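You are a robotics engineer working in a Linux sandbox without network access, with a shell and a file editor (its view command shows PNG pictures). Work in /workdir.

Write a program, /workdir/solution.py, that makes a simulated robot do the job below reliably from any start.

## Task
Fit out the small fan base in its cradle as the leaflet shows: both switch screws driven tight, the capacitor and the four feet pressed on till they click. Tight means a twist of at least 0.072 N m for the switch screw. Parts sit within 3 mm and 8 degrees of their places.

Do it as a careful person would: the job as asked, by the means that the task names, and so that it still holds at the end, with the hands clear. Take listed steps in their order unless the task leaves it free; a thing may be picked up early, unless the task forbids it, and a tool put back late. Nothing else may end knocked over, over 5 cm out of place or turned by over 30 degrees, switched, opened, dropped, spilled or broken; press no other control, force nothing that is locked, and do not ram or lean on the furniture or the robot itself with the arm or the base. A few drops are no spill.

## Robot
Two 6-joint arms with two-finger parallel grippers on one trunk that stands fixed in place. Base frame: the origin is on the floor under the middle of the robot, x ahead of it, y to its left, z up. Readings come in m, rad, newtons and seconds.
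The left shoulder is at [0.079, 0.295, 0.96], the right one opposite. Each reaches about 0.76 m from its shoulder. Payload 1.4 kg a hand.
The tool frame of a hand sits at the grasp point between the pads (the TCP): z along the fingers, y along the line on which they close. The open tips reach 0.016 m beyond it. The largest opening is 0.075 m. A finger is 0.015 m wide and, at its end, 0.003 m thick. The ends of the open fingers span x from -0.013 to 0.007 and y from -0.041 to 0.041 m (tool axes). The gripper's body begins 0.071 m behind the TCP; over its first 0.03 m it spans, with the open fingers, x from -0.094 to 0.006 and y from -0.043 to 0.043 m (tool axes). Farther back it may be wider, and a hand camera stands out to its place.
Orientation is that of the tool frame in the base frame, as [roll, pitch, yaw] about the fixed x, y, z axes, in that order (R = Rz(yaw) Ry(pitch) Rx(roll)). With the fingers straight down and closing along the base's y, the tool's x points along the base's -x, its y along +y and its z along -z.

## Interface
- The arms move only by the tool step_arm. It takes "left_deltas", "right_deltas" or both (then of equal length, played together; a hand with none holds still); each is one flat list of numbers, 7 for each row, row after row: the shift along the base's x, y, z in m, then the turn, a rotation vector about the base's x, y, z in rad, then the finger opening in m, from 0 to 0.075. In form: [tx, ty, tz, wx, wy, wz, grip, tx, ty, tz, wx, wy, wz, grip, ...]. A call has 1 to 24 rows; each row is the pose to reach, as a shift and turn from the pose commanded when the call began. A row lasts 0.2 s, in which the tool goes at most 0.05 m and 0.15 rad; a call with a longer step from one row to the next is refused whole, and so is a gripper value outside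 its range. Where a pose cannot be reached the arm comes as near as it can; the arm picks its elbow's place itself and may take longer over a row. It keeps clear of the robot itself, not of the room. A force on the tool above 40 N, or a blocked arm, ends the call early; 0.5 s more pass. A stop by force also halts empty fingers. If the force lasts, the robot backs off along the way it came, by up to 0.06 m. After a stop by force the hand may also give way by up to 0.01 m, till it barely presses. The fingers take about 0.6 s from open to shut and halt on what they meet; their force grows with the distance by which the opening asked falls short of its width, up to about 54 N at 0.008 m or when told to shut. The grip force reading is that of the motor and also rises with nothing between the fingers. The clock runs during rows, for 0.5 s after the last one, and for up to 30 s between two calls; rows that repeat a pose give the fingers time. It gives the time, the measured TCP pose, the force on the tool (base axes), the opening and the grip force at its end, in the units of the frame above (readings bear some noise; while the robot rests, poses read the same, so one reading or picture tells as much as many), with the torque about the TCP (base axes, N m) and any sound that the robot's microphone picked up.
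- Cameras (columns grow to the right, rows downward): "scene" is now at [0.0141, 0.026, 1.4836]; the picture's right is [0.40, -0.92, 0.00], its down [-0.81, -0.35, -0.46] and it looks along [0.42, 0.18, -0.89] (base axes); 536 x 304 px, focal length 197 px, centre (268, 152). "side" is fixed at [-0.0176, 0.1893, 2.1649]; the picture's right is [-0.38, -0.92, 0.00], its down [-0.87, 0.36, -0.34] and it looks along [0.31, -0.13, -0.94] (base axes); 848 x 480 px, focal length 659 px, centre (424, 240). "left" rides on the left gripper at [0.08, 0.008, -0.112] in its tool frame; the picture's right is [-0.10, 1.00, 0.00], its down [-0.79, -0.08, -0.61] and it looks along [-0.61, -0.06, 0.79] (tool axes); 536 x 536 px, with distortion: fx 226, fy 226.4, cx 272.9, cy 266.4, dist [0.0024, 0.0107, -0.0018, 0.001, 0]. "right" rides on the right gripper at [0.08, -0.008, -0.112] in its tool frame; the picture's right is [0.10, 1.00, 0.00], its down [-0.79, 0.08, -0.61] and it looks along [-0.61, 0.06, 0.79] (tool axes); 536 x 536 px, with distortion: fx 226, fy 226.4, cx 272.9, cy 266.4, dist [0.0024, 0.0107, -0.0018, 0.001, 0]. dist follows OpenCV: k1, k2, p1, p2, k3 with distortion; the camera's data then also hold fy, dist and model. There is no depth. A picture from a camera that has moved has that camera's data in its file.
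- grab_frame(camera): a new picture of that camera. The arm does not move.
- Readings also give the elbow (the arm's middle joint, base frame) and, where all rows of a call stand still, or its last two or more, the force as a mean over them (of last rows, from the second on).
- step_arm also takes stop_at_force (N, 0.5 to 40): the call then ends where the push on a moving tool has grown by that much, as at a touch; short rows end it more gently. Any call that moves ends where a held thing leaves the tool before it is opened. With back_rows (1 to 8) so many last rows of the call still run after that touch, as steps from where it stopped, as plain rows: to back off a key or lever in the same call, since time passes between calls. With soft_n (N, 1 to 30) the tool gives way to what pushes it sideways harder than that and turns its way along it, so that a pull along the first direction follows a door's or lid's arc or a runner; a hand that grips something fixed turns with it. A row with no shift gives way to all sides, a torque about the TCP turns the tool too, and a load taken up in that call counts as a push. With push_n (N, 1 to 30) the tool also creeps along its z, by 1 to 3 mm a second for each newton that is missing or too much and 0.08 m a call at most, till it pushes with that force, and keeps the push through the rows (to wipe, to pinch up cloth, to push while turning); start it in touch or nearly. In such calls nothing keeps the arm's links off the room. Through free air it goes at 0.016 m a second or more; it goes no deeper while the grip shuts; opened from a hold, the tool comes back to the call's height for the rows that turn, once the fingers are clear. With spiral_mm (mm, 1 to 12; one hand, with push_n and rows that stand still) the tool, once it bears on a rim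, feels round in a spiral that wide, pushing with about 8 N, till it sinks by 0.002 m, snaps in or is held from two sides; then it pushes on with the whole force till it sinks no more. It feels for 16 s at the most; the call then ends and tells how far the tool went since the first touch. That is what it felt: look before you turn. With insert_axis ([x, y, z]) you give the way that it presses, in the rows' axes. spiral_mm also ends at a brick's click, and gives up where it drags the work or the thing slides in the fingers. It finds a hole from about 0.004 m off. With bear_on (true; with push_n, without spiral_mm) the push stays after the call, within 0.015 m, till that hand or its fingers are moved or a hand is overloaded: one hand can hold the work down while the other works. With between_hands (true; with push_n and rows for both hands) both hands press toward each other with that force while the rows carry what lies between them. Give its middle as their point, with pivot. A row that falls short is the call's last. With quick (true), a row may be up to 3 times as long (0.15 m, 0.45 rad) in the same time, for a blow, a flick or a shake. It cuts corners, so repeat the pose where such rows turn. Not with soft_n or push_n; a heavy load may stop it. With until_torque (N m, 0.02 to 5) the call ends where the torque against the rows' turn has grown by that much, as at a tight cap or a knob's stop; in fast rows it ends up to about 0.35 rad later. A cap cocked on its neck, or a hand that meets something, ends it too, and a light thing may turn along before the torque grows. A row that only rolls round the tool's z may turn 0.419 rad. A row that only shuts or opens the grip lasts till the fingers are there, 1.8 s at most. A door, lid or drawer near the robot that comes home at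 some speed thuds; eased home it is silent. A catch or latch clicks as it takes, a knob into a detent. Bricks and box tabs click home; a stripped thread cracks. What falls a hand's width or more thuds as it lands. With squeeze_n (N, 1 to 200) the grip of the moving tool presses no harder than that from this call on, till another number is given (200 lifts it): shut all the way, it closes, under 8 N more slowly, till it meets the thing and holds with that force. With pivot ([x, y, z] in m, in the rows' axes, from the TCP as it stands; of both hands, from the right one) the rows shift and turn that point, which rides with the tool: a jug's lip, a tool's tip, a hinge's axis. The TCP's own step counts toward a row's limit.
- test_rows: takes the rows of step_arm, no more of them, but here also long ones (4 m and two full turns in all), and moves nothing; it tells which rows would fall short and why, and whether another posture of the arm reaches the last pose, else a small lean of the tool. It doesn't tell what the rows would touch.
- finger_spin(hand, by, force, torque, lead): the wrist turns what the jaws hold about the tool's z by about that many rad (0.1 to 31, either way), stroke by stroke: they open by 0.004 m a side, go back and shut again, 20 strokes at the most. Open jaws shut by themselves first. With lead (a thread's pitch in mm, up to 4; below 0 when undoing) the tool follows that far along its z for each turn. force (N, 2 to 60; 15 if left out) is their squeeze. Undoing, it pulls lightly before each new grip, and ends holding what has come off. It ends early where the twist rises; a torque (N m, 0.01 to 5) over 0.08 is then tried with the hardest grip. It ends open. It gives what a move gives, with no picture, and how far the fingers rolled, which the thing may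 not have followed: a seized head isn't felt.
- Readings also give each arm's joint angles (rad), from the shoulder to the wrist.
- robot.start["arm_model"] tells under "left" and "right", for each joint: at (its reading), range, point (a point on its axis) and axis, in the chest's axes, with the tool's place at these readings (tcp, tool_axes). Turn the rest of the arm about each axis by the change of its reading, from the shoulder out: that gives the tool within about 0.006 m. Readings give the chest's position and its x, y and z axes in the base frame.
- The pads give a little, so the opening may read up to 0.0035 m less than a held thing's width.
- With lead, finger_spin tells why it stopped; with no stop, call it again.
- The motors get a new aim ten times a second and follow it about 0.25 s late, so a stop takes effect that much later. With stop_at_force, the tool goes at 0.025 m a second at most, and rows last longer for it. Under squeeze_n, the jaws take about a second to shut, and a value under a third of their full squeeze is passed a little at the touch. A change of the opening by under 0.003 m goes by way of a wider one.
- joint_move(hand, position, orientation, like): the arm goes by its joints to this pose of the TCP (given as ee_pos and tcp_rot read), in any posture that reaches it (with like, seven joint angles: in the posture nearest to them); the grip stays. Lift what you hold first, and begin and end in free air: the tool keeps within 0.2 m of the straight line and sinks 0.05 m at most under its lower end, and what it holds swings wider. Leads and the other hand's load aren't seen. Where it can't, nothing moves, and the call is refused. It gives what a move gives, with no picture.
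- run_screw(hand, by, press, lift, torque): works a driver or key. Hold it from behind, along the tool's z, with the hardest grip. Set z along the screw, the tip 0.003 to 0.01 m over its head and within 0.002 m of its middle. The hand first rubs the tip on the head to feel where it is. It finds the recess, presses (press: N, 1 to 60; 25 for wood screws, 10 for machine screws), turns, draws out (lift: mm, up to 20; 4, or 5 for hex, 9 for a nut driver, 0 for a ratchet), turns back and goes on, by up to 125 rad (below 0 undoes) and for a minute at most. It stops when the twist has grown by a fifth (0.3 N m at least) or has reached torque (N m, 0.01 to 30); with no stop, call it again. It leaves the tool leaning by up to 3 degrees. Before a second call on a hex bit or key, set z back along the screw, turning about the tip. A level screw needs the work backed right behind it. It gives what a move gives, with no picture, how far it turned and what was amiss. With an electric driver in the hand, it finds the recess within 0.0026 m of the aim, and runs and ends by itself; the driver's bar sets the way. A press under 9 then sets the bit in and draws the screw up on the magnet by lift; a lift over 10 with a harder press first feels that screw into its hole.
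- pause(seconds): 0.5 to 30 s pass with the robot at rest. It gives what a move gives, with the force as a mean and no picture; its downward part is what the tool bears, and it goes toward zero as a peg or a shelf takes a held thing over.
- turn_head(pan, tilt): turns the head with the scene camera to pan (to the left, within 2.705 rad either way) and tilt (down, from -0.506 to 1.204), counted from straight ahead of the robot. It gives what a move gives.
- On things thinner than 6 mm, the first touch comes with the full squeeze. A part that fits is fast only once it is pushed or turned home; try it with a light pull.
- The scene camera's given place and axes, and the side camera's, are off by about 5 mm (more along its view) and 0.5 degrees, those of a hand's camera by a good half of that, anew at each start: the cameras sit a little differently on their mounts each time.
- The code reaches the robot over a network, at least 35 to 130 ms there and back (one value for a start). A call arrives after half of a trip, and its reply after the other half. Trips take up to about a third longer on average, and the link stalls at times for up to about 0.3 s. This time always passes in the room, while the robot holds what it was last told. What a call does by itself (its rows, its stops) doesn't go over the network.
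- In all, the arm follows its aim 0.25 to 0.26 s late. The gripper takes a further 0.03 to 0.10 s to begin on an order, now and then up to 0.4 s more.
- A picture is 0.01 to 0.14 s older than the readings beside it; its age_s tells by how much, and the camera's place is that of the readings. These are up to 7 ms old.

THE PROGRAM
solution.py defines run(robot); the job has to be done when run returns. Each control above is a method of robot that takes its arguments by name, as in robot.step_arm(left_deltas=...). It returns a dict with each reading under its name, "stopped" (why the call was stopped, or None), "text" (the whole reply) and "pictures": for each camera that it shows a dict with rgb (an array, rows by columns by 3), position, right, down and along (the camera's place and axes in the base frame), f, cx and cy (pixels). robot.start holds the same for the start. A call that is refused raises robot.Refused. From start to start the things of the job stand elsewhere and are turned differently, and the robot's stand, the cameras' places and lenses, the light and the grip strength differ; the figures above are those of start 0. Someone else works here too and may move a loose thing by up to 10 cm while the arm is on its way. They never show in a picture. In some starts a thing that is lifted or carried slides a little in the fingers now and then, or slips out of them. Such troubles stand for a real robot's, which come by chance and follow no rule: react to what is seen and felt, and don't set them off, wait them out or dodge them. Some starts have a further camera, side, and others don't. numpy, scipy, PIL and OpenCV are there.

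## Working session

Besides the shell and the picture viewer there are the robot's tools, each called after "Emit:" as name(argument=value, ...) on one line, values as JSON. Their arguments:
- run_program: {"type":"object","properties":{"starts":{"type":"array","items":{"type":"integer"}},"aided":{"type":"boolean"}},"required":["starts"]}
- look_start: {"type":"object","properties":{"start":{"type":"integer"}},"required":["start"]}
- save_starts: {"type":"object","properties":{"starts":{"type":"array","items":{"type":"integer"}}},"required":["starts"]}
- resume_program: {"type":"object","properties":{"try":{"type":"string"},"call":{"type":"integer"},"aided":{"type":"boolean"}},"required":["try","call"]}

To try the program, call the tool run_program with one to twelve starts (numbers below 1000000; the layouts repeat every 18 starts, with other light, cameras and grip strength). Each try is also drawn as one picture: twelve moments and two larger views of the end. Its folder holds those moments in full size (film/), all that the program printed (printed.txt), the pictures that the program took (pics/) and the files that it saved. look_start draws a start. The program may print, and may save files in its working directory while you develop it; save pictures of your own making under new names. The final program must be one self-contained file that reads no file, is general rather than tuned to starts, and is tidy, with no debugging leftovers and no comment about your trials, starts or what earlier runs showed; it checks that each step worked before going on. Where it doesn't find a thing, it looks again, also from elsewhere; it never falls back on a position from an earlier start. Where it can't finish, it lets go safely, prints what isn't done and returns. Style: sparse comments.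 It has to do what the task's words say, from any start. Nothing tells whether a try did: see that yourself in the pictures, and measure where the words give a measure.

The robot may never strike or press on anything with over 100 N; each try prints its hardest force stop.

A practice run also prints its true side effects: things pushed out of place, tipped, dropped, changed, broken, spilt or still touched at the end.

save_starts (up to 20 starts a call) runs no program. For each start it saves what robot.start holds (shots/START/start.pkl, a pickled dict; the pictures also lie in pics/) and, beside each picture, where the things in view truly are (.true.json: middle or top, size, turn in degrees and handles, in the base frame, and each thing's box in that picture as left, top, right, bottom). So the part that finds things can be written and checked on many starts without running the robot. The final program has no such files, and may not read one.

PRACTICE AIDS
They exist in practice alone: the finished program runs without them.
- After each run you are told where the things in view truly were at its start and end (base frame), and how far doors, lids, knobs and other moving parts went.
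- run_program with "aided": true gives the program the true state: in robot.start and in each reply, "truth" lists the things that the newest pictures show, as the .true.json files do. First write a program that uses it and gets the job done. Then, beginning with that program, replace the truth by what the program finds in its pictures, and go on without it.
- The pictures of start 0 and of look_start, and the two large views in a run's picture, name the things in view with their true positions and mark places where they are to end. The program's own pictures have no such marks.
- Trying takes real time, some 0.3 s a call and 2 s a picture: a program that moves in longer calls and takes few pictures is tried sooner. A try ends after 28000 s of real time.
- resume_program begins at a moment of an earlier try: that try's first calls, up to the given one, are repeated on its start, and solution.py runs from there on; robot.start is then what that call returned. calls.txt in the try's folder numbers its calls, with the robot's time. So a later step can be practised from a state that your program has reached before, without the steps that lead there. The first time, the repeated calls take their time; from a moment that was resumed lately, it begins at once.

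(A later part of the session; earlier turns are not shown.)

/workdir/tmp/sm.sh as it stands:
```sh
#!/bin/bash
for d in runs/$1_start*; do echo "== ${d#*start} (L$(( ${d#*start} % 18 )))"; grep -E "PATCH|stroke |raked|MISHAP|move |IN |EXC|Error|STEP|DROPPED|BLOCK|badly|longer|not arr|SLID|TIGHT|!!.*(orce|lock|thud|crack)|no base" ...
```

```bash
cd /workdir; tmp/sm.sh 034
```

```text
== 126 (L0)
52 STEP K; 52 move red key left 0.3 tilt 6; 92 IN red key 0; 96 STEP 0; 96 move white key left 0.3 tilt 12; 126 IN white key 0; 130 STEP 1; 130 move yellow key left 0.8 tilt 12; 169 IN yellow key 1; 173 STEP 2; 173 move blue key left 0.8 tilt 0; 208 IN blue key 0; 212 STEP 3; 212 stroke screw right -5.2 [-120.1 50. 165. 0. 0.3 0.2 -58.2] ['screw']; 216 grip no longer fits; 238 stroke screw right -5.5 [-120.1 50. -180. 0. 0. 0.3 -58.2] ['screw']; 276 raked screw 1 [ 105. -153.2] [ 0.67 -0.01 0.74] [([0.669, -0.013, 0.74; 276 stroke screw right -4.4 [-135.1 40. 180. 0. 0. 0.1 -45.3] ['screw']; 320 raked screw 1 [ 66.2 -174. ] [ 0.63 -0.03 0.74] [([0.633, -0.033, 0.74; 320 stroke screw right -4.7 [ 149.9 50. -165. 0. 0.3 0.1 -51.4] ['screw']; 349 raked screw 1 [ 21.9 -157.2] [ 0.59 -0.01 0.74] [([0.587, -0.016, 0.74; 349 stroke screw right -4.5 [ 149.9 40. -180. -8.6 0.8 0.1 -54.7] ['screw'; 377 raked screw 1 [ -9.2 -127.2] [0.55 0.02 0.74] [([0.555, 0.013, 0.743],; 377 stroke screw right -4.9 [179.9 50. 180. 0. 0.7 0.3 -59.1] ['screw']; 424 raked screw 1 [ -54.5 -128.2] [0.51 0.01 0.74] [([0.51, 0.013, 0.743],; 435 STEP L; 435 move switch left 0.6 tilt 0; 460 IN switch 0; 464 STEP 4; 464 move screw right 13.5 tilt 44 0 0.0; 501 move screw right 3.2 tilt 6 0 0.0; 506 move screw right 3.3 tilt 9rough; 590 EXC the screw is not to be found; 590 STEP 5; 612 move screw right 4.4 tilt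 42; 654 IN screw 0; 658 STEP 6; 992 EXC a switch screw is not tight; 992 STEP F; 992 move capacitor left 1.7 tilt 24; 1029 IN capacitor 0; 1032 STEP 7; 1032 move terminal left 0.8 tilt 18; 1062 IN terminal 0; 1066 STEP 8; 1066 move weight left 4.7 tilt 36; 1123 IN weight 1; 1127 STEP 9; 1127 move grommet left 4.2 tilt 3606666666666666667; 1148 IN grommet 0; 1152 STEP 10; 1152 STEP B; 1152 move plate left 1.8 tilt 16; 1188 IN plate 0; 1192 STEP 11; 1192 move foot left 2.0 tilt 30; 1232 SLID share 0.89 was 0.59 n 56 [-0.2 -0.1 1.1 1.2 39.2 -0.5]; 1233 IN foot 0; 1236 STEP 12; 1236 move foot right 4.6 tilt 48; 1283 SLID share 0.79 was 0.42 n 81 [ 0.3 -0. 0.7 -3.4 11.1 3.8]; 1338 SLID share 0.92 was 0.55 n 66 [ 0.2 0. 0.6 3.4 17.9 -4.2]; 1380 SLID share 0.79 was 0.48 n 80 [ 0.4 0. 0.6 -2.5 -2.2 3. ]; 1396 IN foot 6; 1399 STEP 13; 1399 move foot left 0.7 tilt 18; 1446 IN foot 0; 1449 STEP 14; 1449 move foot left 1.3 tilt 24; 1470 move foot left 1.6 tilt 24; 1507 IN foot 0; 1510 STEP 15; 
== 127 (L1)
55 STEP K; 55 move red key left 0.3 tilt 6; 87 IN red key 0; 91 STEP 0; 91 move white key left 0.6 tilt 6; 117 IN white key 0; 121 STEP 1; 121 move yellow key left 2.7 tilt 24; 154 IN yellow key 0; 158 STEP 2; 158 move blue key left 0.3 tilt 12; 188 IN blue key 0; 192 STEP 3; 192 stroke grommet left -7.3 [ 150.6 70. -180. 0. 0.7 0. -85.5] ['grommet'; 192 move switch left 3.3 tilt 6 0 0.0; 238 stroke grommet left -7.3 [ 150.6 70. -180. 0. 0.7 0. -85.5] ['grommet'; 279 raked grommet 0 [ 39.1 157.5] [0.6 0.29 0.75] [([0.603, 0.297, 0.748],; 291 STEP L; 291 move switch left 0.3 tilt 12; 323 IN switch 0; 327 STEP 4; 327 move screw left 1.0 tilt 0; 383 IN screw 0; 387 STEP 5; 387 move screw left 2.1 tilt 24; 652 move screw left 1.8 tilt 18; 717 IN screw 1; 723 STEP 6; 1223 TIGHT 25 down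 4.5; 1757 TIGHT 25 down 5.3; 1831 STEP F; 1831 move capacitor right 7.3 tilt 48 0 0.0; 1856 move capacitor left 1.7 tilt 24; 1864 move capacitor left 5.5 tilt 42; 1890 IN capacitor 0; 1893 STEP 7; 1893 move terminal right 2.6 tilt 12 0 0.0; 1913 move terminal left 0.8 tilt 12; 1956 IN terminal 0; 1960 STEP 8; 1960 move weight left 1.3 tilt 18; 1993 IN weight 0; 1997 STEP 9; 1997 move grommet left 4.2 tilt 3606666666666666667; 2041 IN grommet 0; 2045 STEP 10; 2045 STEP B; 2045 move plate left 1.0 tilt 13; 2103 IN plate 1; 2107 STEP 11; 2107 move foot left 2.0 tilt 30; 2144 SLID share 0.88 was 0.47 n 57 [-0.1 -0.2 1.3 0.3 46.9 -1.2]; 2177 IN foot 1; 2192 STEP 12; 2192 move foot left 3.1 tilt 36; 2241 IN foot 0; 2244 STEP 13; 2244 move foot left 0.3 tilt 12; 2280 IN foot 0; 2283 STEP 14; 2283 move foot left 0.3 tilt 12; 2319 IN foot 0; 2322 STEP 15; 
== 128 (L2)
47 STEP K; 47 move red key left 0.3 tilt 12; 80 IN red key 0; 84 STEP 0; 84 move white key left 0.3 tilt 12; 112 IN white key 0; 116 STEP 1; 116 move yellow key left 0.4 tilt 18; 141 IN yellow key 0; 145 STEP 2; 145 move blue key left 0.6 tilt 6; 172 IN blue key 0; 176 STEP 3; 176 STEP L; 176 move switch left 0.3 tilt 12; 203 IN switch 0; 207 STEP 4; 207 move screw left 0.9 tilt 0; 240 IN screw 0; 244 STEP 5; 244 move screw left 1.0 tilt 0; 284 IN screw 0; 288 STEP 6; 834 TIGHT 25 down 4.6; 1424 TIGHT 25 down 3.9; 1482 STEP F; 1482 move capacitor left 0.3 tilt 5; 1485 move capacitor left 0.4 tilt 0; 1508 IN capacitor 0; 1511 STEP 7; 1511 move terminal left 1.5 tilt 24; 1554 IN terminal 0; 1558 STEP 8; 1558 move weight left 2.0 tilt 18; 1589 IN weight 0; 1593 STEP 9; 1593 move grommet left 0.3 tilt 12; 1634 IN grommet 1; 1638 STEP 10; 1638 STEP B; 1638 move plate left 0.7 tilt 16; 1664 SLID share 0.83 was 0.48 n 184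 [ -0.1 -0.1 -0.7 -10.2 -11.1 1.8]; 1669 SLID share 0.85 was 0.42 n 185 [-0.6 0.4 1. 22.1 -3.7 -3. ]; 1692 SLID share 0.83 was 0.48 n 185 [-0.3 0.3 1.2 14.3 -7.3 1.4]; 1709 SLID share 0.89 was 0.56 n 185 [ 0.1 -0.3 0.2 0.3 11.7 5.8]; 1721 SLID share 0.85 was 0.52 n 185 [ -0.1 0.2 -0.7 10.8 -15.2 -0.3]; 1757 IN plate 5; 1761 STEP 11; 1761 move foot left 0.3 tilt 12; 1808 IN foot 0; 1811 STEP 12; 1811 move foot left 0.4 tilt 18; 1811 move foot left 1.3 tilt 18; 1811 move foot left 2.6 tilt 30; 1854 IN foot 0; 1857 STEP 13; 1857 move foot left 1.1 tilt 6; 1857 move foot left 1.2 tilt 6; 1857 move foot left 1.4 tilt 6; 1857 move foot left 2.3 tilt 0; 1857 move foot left 2.5 tilt 24; 1857 move foot left 3.4 tilt 6; 1857 move foot left 2.8 tilt 18; 1920 IN foot 0; 1923 STEP 14; 1923 move foot left 3.6 tilt 6; 1923 move foot left 4.2 tilt 36; 1941 EXC there is no place to lay down the foot; 1942 STEP 15; 
== 129 (L3)
82 PATCH foot [103. -64. 12.] 57.0 0 had [(array([-195.9, -100.8, 11.7]),; 82 PATCH driver [ 161. -279. 71.] -97.0 1 had []; 82 STEP K; 82 move red key left 0.3 tilt 12; 116 IN red key 0; 122 STEP 0; 122 move white key left 0.3 tilt 12; 143 IN white key 0; 147 STEP 1; 147 move yellow key left 0.3 tilt 12; 173 IN yellow key 0; 177 STEP 2; 177 move blue key left 0.3 tilt 12; 202 IN blue key 0; 206 STEP 3; 206 stroke foot right -6.0 [ 75.8 50. 0. 0. 0.7 1.3 -85.8] ['foot']; 219 stroke foot right -6.0 [ 75.8 50. 0. 0. 0.7 1.3 -85.8] ['foot']; 248 raked foot 2 [105.9 -47.2] [0.63 0.09 0.75] [([0.62, 0.093, 0.75], 19.; 248 stroke foot right -5.9 [ 75.8 50. 0. 0. 0.7 1.3 -78.8] ['foot']; 283 raked foot 2 [136.8 -20.5] [0.66 0.11 0.75] [([0.651, 0.12, 0.75], 125; 283 stroke foot right -3.7 [ 90.8 50. -30. 0. 1.4 0. -50.9] ['foot']; 328 raked foot 2 [121.5 8.8] [0.65 0.14 0.75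] [([0.636, 0.149, 0.75], 68.0; 328 stroke foot left -4.7 [ 90.8 50. -165. 0. 0.3 0.1 -50.8] ['foot']; 336 move switch left 3.2 tilt 6 0 0.0; 371 stroke foot left -4.7 [ 90.8 50. -165. 0. 0.3 0.1 -50.8] ['foot']; 396 raked foot 2 [136. 54.] [0.66 0.19 0.75] [([0.651, 0.194, 0.75], -168.; 396 stroke foot left -5.2 [ 105.8 50. -165. 0. 0.3 0. -55.5] ['foot']; 426 raked foot 2 [111.9 73.8] [0.64 0.21 0.75] [([0.627, 0.214, 0.75], -17; 426 stroke foot left -4.2 [ 90.8 50. -165. 0. 1. 0.4 -56.3] ['foot']; 453 raked foot 2 [122.6 118.5] [0.65 0.25 0.75] [([0.637, 0.258, 0.75], -1; 453 stroke foot left -5.8 [ 135.8 50. -180. 0. 0. 0.1 -58.1] ['foot']; 485 raked foot 2 [ 82.4 133. ] [0.61 0.27 0.75] [([0.597, 0.273, 0.75], -1; 495 STEP L; 495 move switch left 0.3 tilt 12; 517 IN switch 0; 521 STEP 4; 521 move screw left 2.5 tilt 24; 710 move screw left 0.9 tilt 0; 749 IN screw 0; 753 STEP 5; 753 move screw right 2.6 tilt 30; 795 IN screw 0; 799 STEP 6; 1326 TIGHT 25 down 9.0; 1811 TIGHT 25 down 8.6; 1870 STEP F; 1870 move capacitor left 1.3 tilt 18; 1897 IN capacitor 0; 1900 STEP 7; 1900 move terminal left 1.9 tilt 30; 1928 IN terminal 0; 1932 STEP 8; 1932 move weight right 4.6 tilt 36 0 0.0; 1950 move weight left 0.3 tilt 6; 1985 IN weight 0; 1989 STEP 9; 1989 move grommet left 4.6 tilt 241; 2070 IN grommet 3; 2074 STEP 10; 2074 STEP B; 2074 move plate left 0.3 tilt 15; 2119 SLID share 0.87 was 0.52 n 187 [-0.5 -0. 0.9 -3.2 -3.9 1.1]; 2172 SLID share 0.82 was 0.51 n 187 [-0.7 0. 1.1 9. 7.5 4.3]; 2226 IN plate 6; 2230 STEP 11; 2230 move foot left 5.7 tilt 54; 2268 SLID share 0.81 was 0.35 n 32 [ -1.6 0. 3.2 -2.2 -160.7 -1.2]; 2269 IN foot 0; 2272 STEP 12; 2272 move foot right 3.2 tilt 42; 2337 SLID share 0.76 was 0.44 n 63 [ 0.5 0. 0.7 3.7 -5.9 -3.3]; 2376 IN foot 4; 2379 STEP 13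; 2379 move foot left 0.3 tilt 12; 2425 IN foot 0; 2428 STEP 14; 2428 move foot right 0.5 tilt 18; 2467 IN foot 0; 2470 STEP 15; 
== 130 (L4)
47 stroke red key left -3.1 [ 136.5 40. -180. 0. 0. 0.4 -35.2] ['red key'; 57 stroke red key left -3.1 [ 136.5 40. -180. 0. 0. 0.4 -35.2] ['red key'; 96 raked red key 0 [ 82.9 141.9] [0.62 0.26 0.75] [([0.598, 0.281, 0.753]; 96 stroke yellow key left -2.1 [-43.5 40. -15. -17.2 1.6 1. -47. ] ['yell; 136 raked yellow key 0 [134. -96.2] [0.66 0.02 0.75] [([0.649, 0.044, 0.75; 136 stroke yellow key left -5.3 [-43.5 20. 0. -17.2 0.6 0.5 -64.4] ['yello; 167 raked yellow key 0 [ 147.4 -108.9] [0.67 0.01 0.75] [([0.662, 0.033, 0; 167 stroke yellow key left -3.7 [-73.5 20. 30. -17.2 1.9 0.5 -61.3] ['yell; 169 SLID share 0.80 was 0.49 n 215 [ -0.5 -0.5 -0.3 -12. 37.2 -1.5]; 198 raked yellow key 0 [ 149.5 -129.7] [ 0.67 -0.01 0.75] [([0.665, 0.011,; 198 stroke yellow key left -7.5 [-88.5 30. 15. 0. 0.3 0.1 -80.1] ['yellow ; 240 raked yellow key 0 [ 151.8 -152. ] [ 0.68 -0.03 0.75] [([0.667, -0.011; 251 STEP K; 251 move red key left 2.0 tilt 24; 255 move red key left 6.0 tilt 36; 288 IN red key 0; 292 STEP 0; 292 move white key left 0.3 tilt 12; 315 IN white key 0; 319 STEP 1; 319 move yellow key right 5.8 tilt 48 0 0.0; 352 move yellow key left 0.3 tilt 6; 373 IN yellow key 0; 377 STEP 2; 377 move blue key left 0.3 tilt 12; 404 IN blue key 0; 408 STEP 3; 408 STEP L; 408 move switch left 0.3 tilt 12; 435 IN switch 0; 439 STEP 4; 439 move screw left 1.8 tilt 0; 482 IN screw 0; 486 STEP 5; 486 move screw right 2.5 tilt 30; 535 IN screw 0; 539 STEP 6; 1216 TIGHT 35 down 9.0; 1470 EXC a switch screw is not tight; 1470 STEP F; 1470 move capacitor left 1.4 tilt 18; 1500 IN capacitor 0; 1503 STEP 7; 1503 move terminal left 1.5 tilt 18; 1529 IN terminal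 0; 1533 STEP 8; 1533 move weight right 3.3 tilt 24 0 0.0; 1561 move weight left 0.4 tilt 6; 1594 IN weight 0; 1598 STEP 9; 1598 move grommet left 5.4 tilt 12 0 0.0; 1623 move grommet left 3.6 tilt 301; 1645 IN grommet 0; 1649 STEP 10; 1649 STEP B; 1649 move plate left 1.3 tilt 18; 1696 SLID share 0.88 was 0.47 n 210 [-0.7 -0. 0.9 7.5 -0.5 -1.4]; 1706 IN plate 1; 1710 STEP 11; 1710 move foot left 0.6 tilt 24; 1758 IN foot 0; 1761 STEP 12; 1761 move foot right 3.8 tilt 42; 1773 move foot right 6.7 tilt 42; 1779 move foot right 4.2 tilt 37rough; 1827 move foot left 3.8 tilt 0 1 0.0; 1855 move foot left 1.6 tilt 23; 1899 SLID share 0.93 was 0.60 n 61 [-0.4 -0. 1.2 -3.2 45.9 2.4]; 1901 IN foot 0; 1904 STEP 13; 1904 move foot left 0.3 tilt 12; 1942 IN foot 0; 1945 STEP 14; 1945 move foot right 2.7 tilt 36; 1977 SLID share 0.81 was 0.36 n 58 [ 0.3 0. 0.7 -3.8 15.6 3. ]; 1979 IN foot 0; 1982 STEP 15; 
== 131 (L5)
47 STEP K; 47 move red key left 6.0 tilt 4204; 91 IN red key 0; 95 STEP 0; 95 move white key left 2.1 tilt 30; 117 IN white key 0; 123 STEP 1; 123 move yellow key left 2.3 tilt 30; 147 IN yellow key 0; 151 STEP 2; 151 move blue key left 7.5 tilt 36; 180 IN blue key 0; 186 STEP 3; 186 stroke terminal right -7.7 [ 164.8 60. -165. 0. 0.3 0. -86.2] ['termin; 205 stroke terminal right -7.7 [ 164.8 60. -165. 0. 0.3 0. -86.2] ['termin; 246 raked terminal 0 [ 68.2 -150.7] [ 0.68 -0.11 0.75] [([0.683, -0.11, 0.; 246 stroke terminal right -6.4 [ 179.8 40. -165. 0. 1. 0.6 -91.4] ['termin; 276 raked terminal 0 [ 30.4 -145.5] [ 0.64 -0.1 0.75] [([0.645, -0.106, 0.; 276 stroke terminal right -6.0 [ 164.8 40. -180. 0. 0. 0.3 -63.5] ['termin; 278 SLID share 0.91 was 0.53 n 202 [ 0. 0. 0.4 3.2 0.4 -15.5]; 314 raked terminal 0 [ -3.3 -138.8] [ 0.61 -0.1 0.75] [([0.611, -0.098, 0.; 322 STEP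 L; 322 move switch left 4.5 tilt 42005; 356 IN switch 0; 360 STEP 4; 360 move screw left 2.7 tilt 24; 409 IN screw 0; 413 STEP 5; 413 move screw right 3.1 tilt 36; 454 IN screw 0; 458 STEP 6; 944 TIGHT 25 down 5.8; 1434 TIGHT 25 down 5.2; 1458 STEP F; 1458 move capacitor right 4.7 tilt 43; 1468 held badly; 1477 move capacitor right 4.4 tilt 42; 1508 IN capacitor 0; 1511 STEP 7; 1511 move terminal right 7.7 tilt 42 0 0.0; 1540 move terminal left 2.7 tilt 36; 1544 move terminal left 4.6 tilt 6 0 0.0; 1546 move terminal left 4.8 tilt 6 0 0.0; 1574 move terminal left 2.7 tilt 36; 1604 IN terminal 0; 1608 STEP 8; 1608 move weight right 7.0 tilt 42 0 0.0; 1612 move weight right 9.0 tilt 36 0 0.0; 1639 move weight left 2.6 tilt 36; 1678 IN weight 0; 1682 STEP 9; 1682 move grommet left 10.9 tilt 12 0 0.0; 1717 move grommet left 9.1 tilt 481; 1756 IN grommet 0; 1760 STEP 10; 1760 STEP B; 1760 move plate left 3.6 tilt 44; 1810 IN plate 1; 1814 STEP 11; 1814 move foot left 3.3 tilt 42; 1866 IN foot 1; 1869 STEP 12; 1869 move foot right 4.1 tilt 48; 1916 IN foot 0; 1919 STEP 13; 1919 move foot right 3.9 tilt 48; 1990 SLID share 0.96 was 0.59 n 76 [ 0.3 -0.2 0.9 -2.8 -2.3 3. ]; 2049 SLID share 1.00 was 0.66 n 32 [ 0.43 -0.07 0.38 -0.67 0.18 0.73]; 2049 IN foot 6; 2052 STEP 14; 2052 move foot right 0.9 tilt 30; 2103 IN foot 0; 2106 STEP 15; 
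== 132 (L6)
48 no base in truth; 48 STEP K; 48 move red key left 0.3 tilt 12; 84 IN red key 0; 88 STEP 0; 88 move white key left 0.4 tilt 6; 113 IN white key 0; 117 STEP 1; 117 move yellow key left 0.4 tilt 6; 138 IN yellow key 0; 142 STEP 2; 142 move blue key left 1.6 tilt 24; 174 IN blue key 1; 178 STEP 3; 178 stroke screw right -3.5 [ 88.7 50. -30. 0. 1.4 0.1 -49.5] ['screw']; 178 move switch left 3.0 tilt 6 0 0.0; 226 stroke screw right -3.4 [ 88.7 50. -15. 8.6 1.2 0.4 -49.5] ['screw']; 266 raked screw 1 [130.6 -61.6] [0.65 0.14 0.74] [([0.645, 0.128, 0.743], ; 266 stroke screw right -3.2 [103.7 50. -30. 8.6 1.5 0.5 -52.2] ['screw']; 272 SLID share 0.83 was 0.53 n 200 [-1. 0.2 3.8 7.6 33.9 -9.8]; 302 raked screw 1 [134.8 -32.3] [0.65 0.17 0.74] [([0.649, 0.158, 0.743], ; 302 stroke screw left -4.3 [103.7 50. 180. -8.6 0.8 0.2 -53.3] ['screw']; 313 move switch right 3.1 tilt 0 0 0.0; 348 stroke screw left -4.3 [103.7 50. 180. -8.6 0.8 0.2 -53.3] ['screw']; 348 stroke screw left -4.3 [103.7 50. 180. -8.6 0.8 0.2 -53.3] ['screw']; 386 raked screw 1 [123.6 -19.6] [0.64 0.18 0.74] [([0.638, 0.171, 0.743], ; 386 stroke screw left -4.5 [103.7 50. 180. 0. 0. 0. -44.8] ['screw']; 388 not arrived [ 1. 40.7 12.7 -1.1 27.8 10.2]; 426 raked screw 1 [121.8 27.5] [0.63 0.23 0.74] [([0.637, 0.218, 0.743], -; 426 stroke screw left -4.2 [ 103.7 50. -165. 0. 0.3 0. -45.9] ['screw']; 458 raked screw 1 [106.8 69.9] [0.62 0.27 0.74] [([0.622, 0.261, 0.743], 1; 458 stroke screw left -4.0 [ 88.7 50. -150. -17.2 1.9 0.1 -60. ] ['screw']; 487 raked screw 1 [101.9 120.2] [0.61 0.32 0.74] [([0.617, 0.311, 0.743], ; 487 stroke screw left -4.7 [118.7 40. 180. 0. 0.7 0.1 -55.6] ['screw']; 523 raked screw 1 [102.1 159.3] [0.61 0.36 0.74] [([0.617, 0.349, 0.743], ; 525 EXC the switch has slipped out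; 526 not arrived [ 892.2 600.8 515.8 -667.3 178.4 -1613.3]; 529 STEP L; 529 EXC Traceback (most recent call last):; IndexError: index out of range; 529 STEP 4; 529 move screw left 2.3 tilt 30; 750 move screw left 0.6 tilt 6; 754 move screw left 11.1 tilt 26 0 0.0; 772 move screw left 3.6 tilt 40; 776 move screw left 8.0 tilt 38; 805 move screw left 6.6 tilt 50; 808 move screw left 8.2 tilt 32 0 0.0; 836 move screw left 10.4 tilt 4 1 0.0; 838 move screw left 0.7 tilt 0; 842 move screw left 0.8 tilt 6; 845 move screw left 5.6 tilt 4; 873 move screw left 7.5 tilt 46; 875 EXC the screw does not go in; 875 STEP 5; 875 move screw left 3.1 tilt 0; 893 move screw left 6.6 tilt 44; 900 move screw left 8.9 tilt 38; 902 move screw left 7.2 tilt 44; 906 move screw left 10.6 tilt 44; 914 move screw left 11.2 tilt 44; 916 move screw left 3.6 tilt 8; 956 move screw left 4.4 tilt 0rough; 984 move screw left 3.2 tilt 35rough; 990 move screw left 5.7 tilt 2; 1023 move screw left 9.7 tilt 2 1 0.0; 1043 move screw left 6.5 tilt 44; 1248 EXC the screw does not go in; 1248 STEP 6; 1537 EXC a switch screw is not tight; 1537 STEP F; 1537 move capacitor left 0.3 tilt 6; 1565 IN capacitor 0; 1568 STEP 7; 1568 move terminal left 2.4 tilt 36; 1592 IN terminal 0; 1596 STEP 8; 1596 move weight left 1.1 tilt 18; 1626 IN weight 0; 1630 STEP 9; 1630 move grommet left 2.2 tilt 17; 1672 IN grommet 0; 1676 STEP 10; 1676 STEP B; 1676 move plate left 0.6 tilt 14; 1874 SLID share 0.84 was 0.36 n 188 [ 4.5 0.5 1.9 -2.3 -2.1 0.7]; 1936 EXC there is no place to lay down the plate; 1938 !! step_arm heard: thud, thud; 1938 STEP 11; 1938 move foot left 0.3 tilt 12; 1971 SLID share 0.80 was 0.50 n 46 [ 0.8 -0.1 -3.4 4.2 31.5 0.9]; 1983 IN foot 0; 1986 STEP 12; 1986 move foot left 0.9 tilt 24; 2032 IN foot 0; 2035 STEP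 13; 2035 move foot left 0.3 tilt 12; 2073 IN foot 0; 2076 STEP 14; 2076 move foot left 1.3 tilt 24; 2116 move foot left 1.5 tilt 24; 2118 not arrived [ 1.8 49.6 5.5 -0. 3.7 -12.2]; 2175 SLID share 0.76 was 0.46 n 72 [-0.3 0.1 1.8 -2.3 27.1 1.1]; 2188 IN foot 0; 2191 STEP 15; 
< truncated lines 16-17 >
...0.7] ['foot']; 245 stroke foot right -6.5 [-105.3 40. 150. 8.6 1.5 0. -80.7] ['foot']; 286 raked foot 2 [ 108.4 -169.8] [ 0.72 -0.03 0.75] [([0.723, -0.03, 0.75]; 286 stroke foot right -4.3 [-45.3 30. 30. 0. 1.4 0.2 -58.6] ['foot']; 297 SLID share 0.98 was 0.66 n 168 [-0.2 0.1 4. -9.6 10.7 -7.2]; 319 raked foot 2 [ 132. -181.1] [ 0.74 -0.04 0.75] [([0.75, -0.038, 0.75],; 319 stroke foot right -7.6 [-120.3 40. 165. 0. 0.3 0.1 -93.1] ['foot']; 357 raked foot 2 [ 112.4 -190.3] [ 0.72 -0.05 0.75] [([0.728, -0.051, 0.75; 357 stroke foot right -6.1 [-90.3 30. 150. 8.6 1.5 0.2 -77.6] ['foot']; 399 raked foot 2 [ 109.8 -221.3] [ 0.72 -0.08 0.75] [([0.725, -0.081, 0.75; 410 STEP L; 410 move switch left 2.8 tilt 36; 456 IN switch 1; 460 STEP 4; 460 move screw left 1.8 tilt 0; 513 IN screw 0; 521 move screw left 2.1 tilt 17; 606 EXC the screw is not to be found; 606 STEP 5; 647 EXC the screw is not to be found; 647 STEP 6; 1484 TIGHT 39 down 5.8; 1766 EXC a switch screw is not tight; 1766 STEP F; 1766 move capacitor right 4.2 tilt 6 0 0.0; 1788 move capacitor left 2.4 tilt 36; 1816 IN capacitor 0; 1819 STEP 7; 1819 move terminal left 1.9 tilt 30; 1853 IN terminal 0; 1857 STEP 8; 1857 move weight right 10.1 tilt 48 0 0.0; 1894 move weight left 2.0 tilt 30; 1928 IN weight 0; 1932 STEP 9; 1932 move grommet left 5.0 tilt 421; 1968 IN grommet 0; 1972 STEP 10; 1972 move foot right 4.4 tilt 54rough; 2011 !! step_arm stopped in row 3 (right hand): the force on the tool passe; 2014 move foot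 right 5.4 tilt 37rough; 2036 move foot right 5.6 tilt 56rough; 2067 STEP B; 2067 move plate left 2.2 tilt 29; 2104 SLID share 0.83 was 0.24 n 268 [-0.8 -0.1 1.6 -0.5 11.2 0.3]; 2124 IN plate 1; 2128 STEP 11; 2128 move foot right 6.9 tilt 36 1 0.0; 2163 move foot left 1.7 tilt 23; 2207 IN foot 0; 2210 STEP 12; 2210 move foot right 4.4 tilt 5 1 0.0; 2231 move foot left 2.2 tilt 11; 2269 SLID share 0.78 was 0.46 n 77 [ 0.9 0.1 -0.3 -2.4 -102.1 3.4]; 2280 IN foot 0; 2283 STEP 13; 2283 move foot left 0.5 tilt 18; 2321 IN foot 0; 2324 STEP 14; 2324 move foot right 4.4 tilt 48; 2333 move foot left 7.0 tilt 53 0 0.0; 2362 move foot right 8.4 tilt 53 0 0.0; 2389 move foot right 2.4 tilt 50rough; 2413 move foot right 2.7 tilt 36; 2504 IN foot 4; 2507 STEP 15; 
== 134 (L8)
54 STEP K; 54 move red key left 0.9 tilt 12; 78 IN red key 0; 82 STEP 0; 82 move white key left 0.8 tilt 12; 129 IN white key 1; 133 STEP 1; 133 move yellow key left 0.3 tilt 12; 160 IN yellow key 0; 164 STEP 2; 164 move blue key left 0.3 tilt 12; 197 IN blue key 0; 201 STEP 3; 201 STEP L; 201 move switch left 0.3 tilt 12; 227 IN switch 0; 231 STEP 4; 231 move screw left 1.0 tilt 0; 284 IN screw 1; 288 STEP 5; 288 move screw right 12.4 tilt 2 1 0.0; 310 move screw left 9.3 tilt 32 0 0.0; 319 move screw left 9.6 tilt 44 0 0.0; 341 move screw left 1.7 tilt 0; 382 IN screw 0; 386 STEP 6; 902 TIGHT 26 down 5.7; 1406 TIGHT 25 down 5.6; 1464 STEP F; 1464 move capacitor left 2.5 tilt 24; 1496 IN capacitor 0; 1499 STEP 7; 1499 move terminal left 2.3 tilt 30; 1521 IN terminal 0; 1525 STEP 8; 1525 move weight right 6.2 tilt 42 0 0.0; 1550 SLID share 0.88 was 0.24 n 120 [ 1.6 -0. 1.7 -0.1 -2.3 6.3]; 1556 move weight left 1.4 tilt 18; 1626 IN weight 2; 1630 STEP 9; 1630 move grommet left 6.0 tilt 301; 1656 IN grommet 0; 1660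 STEP 10; 1660 STEP B; 1660 move plate left 1.9 tilt 23; 1667 DROPPED; 1671 move plate left 2.2 tilt 30; 1707 IN plate 0; 1711 STEP 11; 1711 move foot left 2.0 tilt 30; 1775 IN foot 1; 1778 STEP 12; 1778 move foot left 3.6 tilt 42; 1819 IN foot 0; 1822 STEP 13; 1822 move foot left 0.3 tilt 12; 1858 IN foot 0; 1861 STEP 14; 1861 move foot right 1.9 tilt 36; 1905 IN foot 0; 1908 STEP 15; 
== 135 (L9)
48 stroke yellow key right 2.2 [104.8 20. -45. 8.6 3.2 1. -19. ] ['yellow; 48 move switch left 0.2 tilt 12; 70 move switch left 0.1 tilt 12; 95 move switch left 0.1 tilt 12; 120 move switch left 0.1 tilt 12; 148 move switch left 0.1 tilt 12; 169 move switch left 0.1 tilt 12; 196 stroke yellow key right 2.2 [104.8 20. -45. 8.6 3.2 1. -19. ] ['yellow; 196 move switch left 0.1 tilt 12; 225 move switch left 0.1 tilt 12; 242 move switch left 0.1 tilt 12; 261 move switch left 0.1 tilt 12; 284 move switch left 0.1 tilt 12; 305 move switch left 0.1 tilt 12; 334 stroke yellow key right 2.2 [104.8 20. -45. 8.6 3.2 1. -19. ] ['yellow; 334 move switch left 0.1 tilt 12; 360 move switch left 0.1 tilt 12; 381 move switch left 0.1 tilt 12; 406 move switch left 0.1 tilt 12; 427 move switch left 0.1 tilt 12; 448 move switch left 0.1 tilt 12; 469 stroke yellow key right 2.2 [104.8 20. -45. 8.6 3.2 1. -19. ] ['yellow; 469 move switch left 0.1 tilt 12; 490 move switch left 0.1 tilt 12; 512 move switch left 0.1 tilt 12; 529 move switch left 0.1 tilt 12; 560 move switch left 0.1 tilt 12; 579 move switch left 0.1 tilt 12; 602 stroke yellow key right 2.2 [104.8 20. -45. 8.6 3.2 1. -19. ] ['yellow; 602 move switch left 0.1 tilt 12; 625 move switch left 0.1 tilt 12; 646 move switch left 0.1 tilt 12; 673 move switch left 0.1 tilt 12; 694 move switch left 0.1 tilt 12; 717 move switch left 0.1 tilt 12; 741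 stroke yellow key right 2.2 [104.8 20. -45. 8.6 3.2 1. -19. ] ['yellow; 741 move switch left 0.1 tilt 12; 776 move switch left 0.1 tilt 12; 793 move switch left 0.1 tilt 12; 822 move switch left 0.1 tilt 12; 845 move switch left 0.1 tilt 12; 872 move switch left 0.1 tilt 12; 897 stroke yellow key right 2.2 [104.8 20. -45. 8.6 3.2 1. -19. ] ['yellow; 897 move switch left 0.1 tilt 12; 922 move switch left 0.1 tilt 12; 951 move switch left 0.1 tilt 12; 982 move switch left 0.1 tilt 12; 1009 move switch left 0.1 tilt 12; 1036 move switch left 0.1 tilt 12; 1057 stroke yellow key right 2.2 [104.8 20. -45. 8.6 3.2 1. -19. ] ['yellow; 1057 move switch left 0.1 tilt 12; 1088 move switch left 0.1 tilt 12; 1111 move switch left 0.1 tilt 12; 1136 move switch left 0.1 tilt 12; 1159 move switch left 0.1 tilt 12; 1184 move switch left 0.1 tilt 12; 1207 stroke yellow key right 2.2 [104.8 20. -45. 8.6 3.2 1. -19. ] ['yellow; 1207 move switch left 0.1 tilt 12; 1239 move switch left 0.1 tilt 12; 1260 move switch left 0.1 tilt 6; 1281 move switch left 0.1 tilt 12; 1307 move switch left 0.1 tilt 12; 1337 move switch left 0.1 tilt 12; 1362 stroke yellow key right 2.2 [104.8 20. -45. 8.6 3.2 1. -19. ] ['yellow; 1362 move switch left 0.1 tilt 12; 1394 move switch left 0.1 tilt 12; 1420 move switch left 0.1 tilt 12; 1448 move switch left 0.1 tilt 12; 1471 move switch left 0.1 tilt 12; 1500 move switch left 0.1 tilt 12; 1530 STEP K; 1530 move red key left 0.3 tilt 12; 1565 IN red key 0; 1569 STEP 0; 1569 move white key left 0.3 tilt 13; 1601 IN white key 0; 1605 STEP 1; 1605 move yellow key left 3.2 tilt 34rough; 1633 move yellow key left 0.3 tilt 13; 1664 IN yellow key 0; 1668 STEP 2; 1668 move blue key left 2.4 tilt 1; 1701 IN blue key 0; 1705 STEP 3; 1705 STEP L; 1705 move switch left 0.3 tilt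 12; 1737 IN switch 0; 1741 STEP 4; 1741 move screw left 1.0 tilt 0; 1741 move screw left 1.0 tilt 0; 1888 IN screw 6; 1892 STEP 5; 1892 move screw left 1.1 tilt 6; 1892 move screw left 1.3 tilt 12; 1892 move screw left 1.5 tilt 6; 1892 move screw left 1.6 tilt 6; 1892 move screw left 3.5 tilt 18; 1892 move screw left 4.0 tilt 24; 1892 move screw left 4.7 tilt 42; 1892 move screw left 5.1 tilt 12; 1892 move screw left 5.1 tilt 12; 1892 move screw left 5.5 tilt 0; 1892 move screw left 6.3 tilt 0; 1892 move screw left 7.7 tilt 30; 1892 EXC the screw does not go in; 1892 STEP 6; 2395 TIGHT 25 down 4.0; 2652 EXC a switch screw is not tight; 2652 STEP F; 2652 move capacitor left 0.3 tilt 6; 2681 IN capacitor 0; 2684 STEP 7; 2684 move terminal left 0.7 tilt 0; 2726 IN terminal 0; 2730 STEP 8; 2730 move weight left 0.9 tilt 6; 2779 IN weight 0; 2783 STEP 9; 2783 move grommet left 0.3 tilt 12; 2816 IN grommet 0; 2820 STEP 10; 2820 STEP B; 2820 move plate left 0.6 tilt 15; 2859 SLID share 0.76 was 0.46 n 188 [-1.1 -0.2 0.8 -7.8 4.5 2.4]; 2873 IN plate 1; 2877 STEP 11; 2877 move foot left 0.3 tilt 12; 2900 move foot left 0.3 tilt 12; 2917 SLID share 0.78 was 0.44 n 49 [ -0.6 0.1 0.1 -0.6 -11.9 -0.1]; 2934 IN foot 0; 2937 STEP 12; 2937 move foot left 0.3 tilt 12; 2988 IN foot 0; 2991 STEP 13; 2991 move foot left 0.4 tilt 12; 3025 IN foot 0; 3028 STEP 14; 3028 move foot left 0.7 tilt 18; 3076 IN foot 0; 3094 STEP 15; 
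== 136 (L10)
55 no base in truth; 55 STEP K; 55 move red key left 7.4 tilt 30; 104 IN red key 1; 110 STEP 0; 110 move white key left 2.0 tilt 30; 134 move white key left 3.8 tilt 12 0 0.0; 153 move white key left 2.0 tilt 30; 169 move white key left 3.8 tilt 12 0 0.0; 190 move white key left 2.0 tilt 30; 206 move white key left 3.8 tilt 12 0 0.0; 224 move white key left 2.0 tilt 30; 240 move white key left 3.8 tilt 12 0 0.0; 260 move white key left 2.0 tilt 30; 272 move white key left 3.8 tilt 12 0 0.0; 289 move white key left 2.0 tilt 30; 305 move white key left 3.8 tilt 12 0 0.0; 322 EXC the white key does not go in; 322 STEP 1; 322 move yellow key right 3.8 tilt 6 0 0.0; 341 move yellow key left 2.0 tilt 30; 365 IN yellow key 0; 371 STEP 2; 371 move blue key left 7.2 tilt 30; 407 IN blue key 1; 411 STEP 3; 411 STEP L; 411 move switch left 3.4 tilt 2401; 438 IN switch 0; 442 STEP 4; 442 move screw left 3.2 tilt 36; 494 IN screw 0; 498 STEP 5; 498 move screw right 3.7 tilt 36; 548 IN screw 0; 552 STEP 6; 1174 TIGHT 25 down 5.0; 1878 TIGHT 27 down 5.4; 1944 STEP F; 1944 move capacitor left 3.8 tilt 41; 1997 IN capacitor 1; 2000 STEP 7; 2000 move terminal left 2.6 tilt 36; 2040 IN terminal 0; 2044 STEP 8; 2044 move weight right 8.7 tilt 42 0 0.0; 2067 move weight left 2.6 tilt 36; 2100 IN weight 0; 2104 STEP 9; 2104 move grommet left 7.1 tilt 481; 2134 IN grommet 0; 2138 STEP 10; 2138 STEP B; 2138 move plate left 3.1 tilt 35; 2295 IN plate 6; 2299 STEP 11; 2299 move foot left 3.6 tilt 42; 2328 move foot left 3.9 tilt 48; 2372 SLID share 0.83 was 0.53 n 75 [-0. 0. 0.7 -4.6 24.6 5.2]; 2387 IN foot 0; 2390 STEP 12; 2390 move foot right 10.4 tilt 54; 2411 move foot right 10.4 tilt 54; 2433 move foot right 1.4 tilt 18; 2462 move foot right 16.0 tilt 36 2 0.0; 2483 move foot left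 9.5 tilt 36; 2516 IN foot 0; 2519 STEP 13; 2519 move foot left 0.7 tilt 24; 2561 IN foot 0; 2564 STEP 14; 2564 move foot right 2.5 tilt 30; 2597 IN foot 0; 2600 STEP 15; 
== 137 (L11)
47 stroke red key left -8.0 [120.6 70. 180. 0. 0. 0. -79.6] ['foot', 'red; 76 stroke red key left -8.0 [120.6 70. 180. 0. 0. 0. -79.6] ['foot', 'red; 105 raked red key 0 [ 89.6 156.5] [0.61 0.34 0.75] [([0.605, 0.346, 0.753]; 115 STEP K; 115 move red key left 0.7 tilt 19; 145 IN red key 0; 149 STEP 0; 149 move white key left 0.3 tilt 12; 173 IN white key 0; 177 STEP 1; 177 move yellow key left 0.3 tilt 12; 201 IN yellow key 0; 205 STEP 2; 205 move blue key left 0.6 tilt 6; 238 IN blue key 0; 242 STEP 3; 242 stroke foot left -3.9 [ 90.6 50. -165. 0. 1. 0. -49.7] ['foot']; 269 stroke foot left -3.9 [ 90.6 50. -165. 0. 1. 0. -49.7] ['foot']; 302 raked foot 3 [121.7 35.7] [0.64 0.22 0.75] [([0.637, 0.227, 0.752], -1; 302 stroke foot left -3.9 [ 90.6 50. -150. 0. 1.4 0. -52.8] ['foot']; 319 SLID share 0.90 was 0.59 n 128 [ 1. 0. 1.8 8.2 23. 5.5]; 342 raked foot 0 [110.7 75.3] [0.63 0.26 0.75] [([0.625, 0.265, 0.752], -9; 350 STEP L; 350 move switch left 0.3 tilt 12; 371 IN switch 0; 375 STEP 4; 375 move screw left 1.0 tilt 0; 422 IN screw 0; 426 STEP 5; 426 move screw left 2.1 tilt 24; 467 IN screw 0; 471 STEP 6; 972 TIGHT 25 down 7.0; 1429 TIGHT 25 down 6.8; 1487 STEP F; 1487 move capacitor left 1.2 tilt 18; 1521 IN capacitor 0; 1524 STEP 7; 1524 move terminal right 2.1 tilt 6 0 0.0; 1546 move terminal left 0.3 tilt 12; 1582 IN terminal 0; 1586 STEP 8; 1586 move weight right 3.7 tilt 30 0 0.0; 1611 move weight left 0.3 tilt 6; 1648 IN weight 0; 1652 STEP 9; 1652 move grommet left 3.2 tilt 241; 1676 IN grommet 0; 1680 STEP 10; 1680 STEP B; 1680 move plate left 0.5 tilt 6; 1709 IN plate 0; 1713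 STEP 11; 1713 move foot left 0.5 tilt 18; 1752 IN foot 0; 1755 STEP 12; 1755 move foot left 4.5 tilt 24; 1778 move foot left 8.9 tilt 24; 1808 move foot left 3.2 tilt 26rough; 1845 move foot left 9.5 tilt 54 2 0.0; 1888 move foot left 3.4 tilt 24 1 0.0; 1923 move foot left 1.4 tilt 29; 1960 SLID share 0.93 was 0.45 n 73 [ 0.1 -0. 1.3 -3.7 -7.4 1.9]; 2101 IN foot 7; 2119 STEP 13; 2119 move foot left 0.3 tilt 12; 2165 IN foot 0; 2168 STEP 14; 2168 move foot right 1.2 tilt 24; 2215 SLID share 0.94 was 0.62 n 34 [ -2.5 0. 2.8 0.7 152.6 -0.3]; 2215 IN foot 0; 2218 STEP 15; 
```

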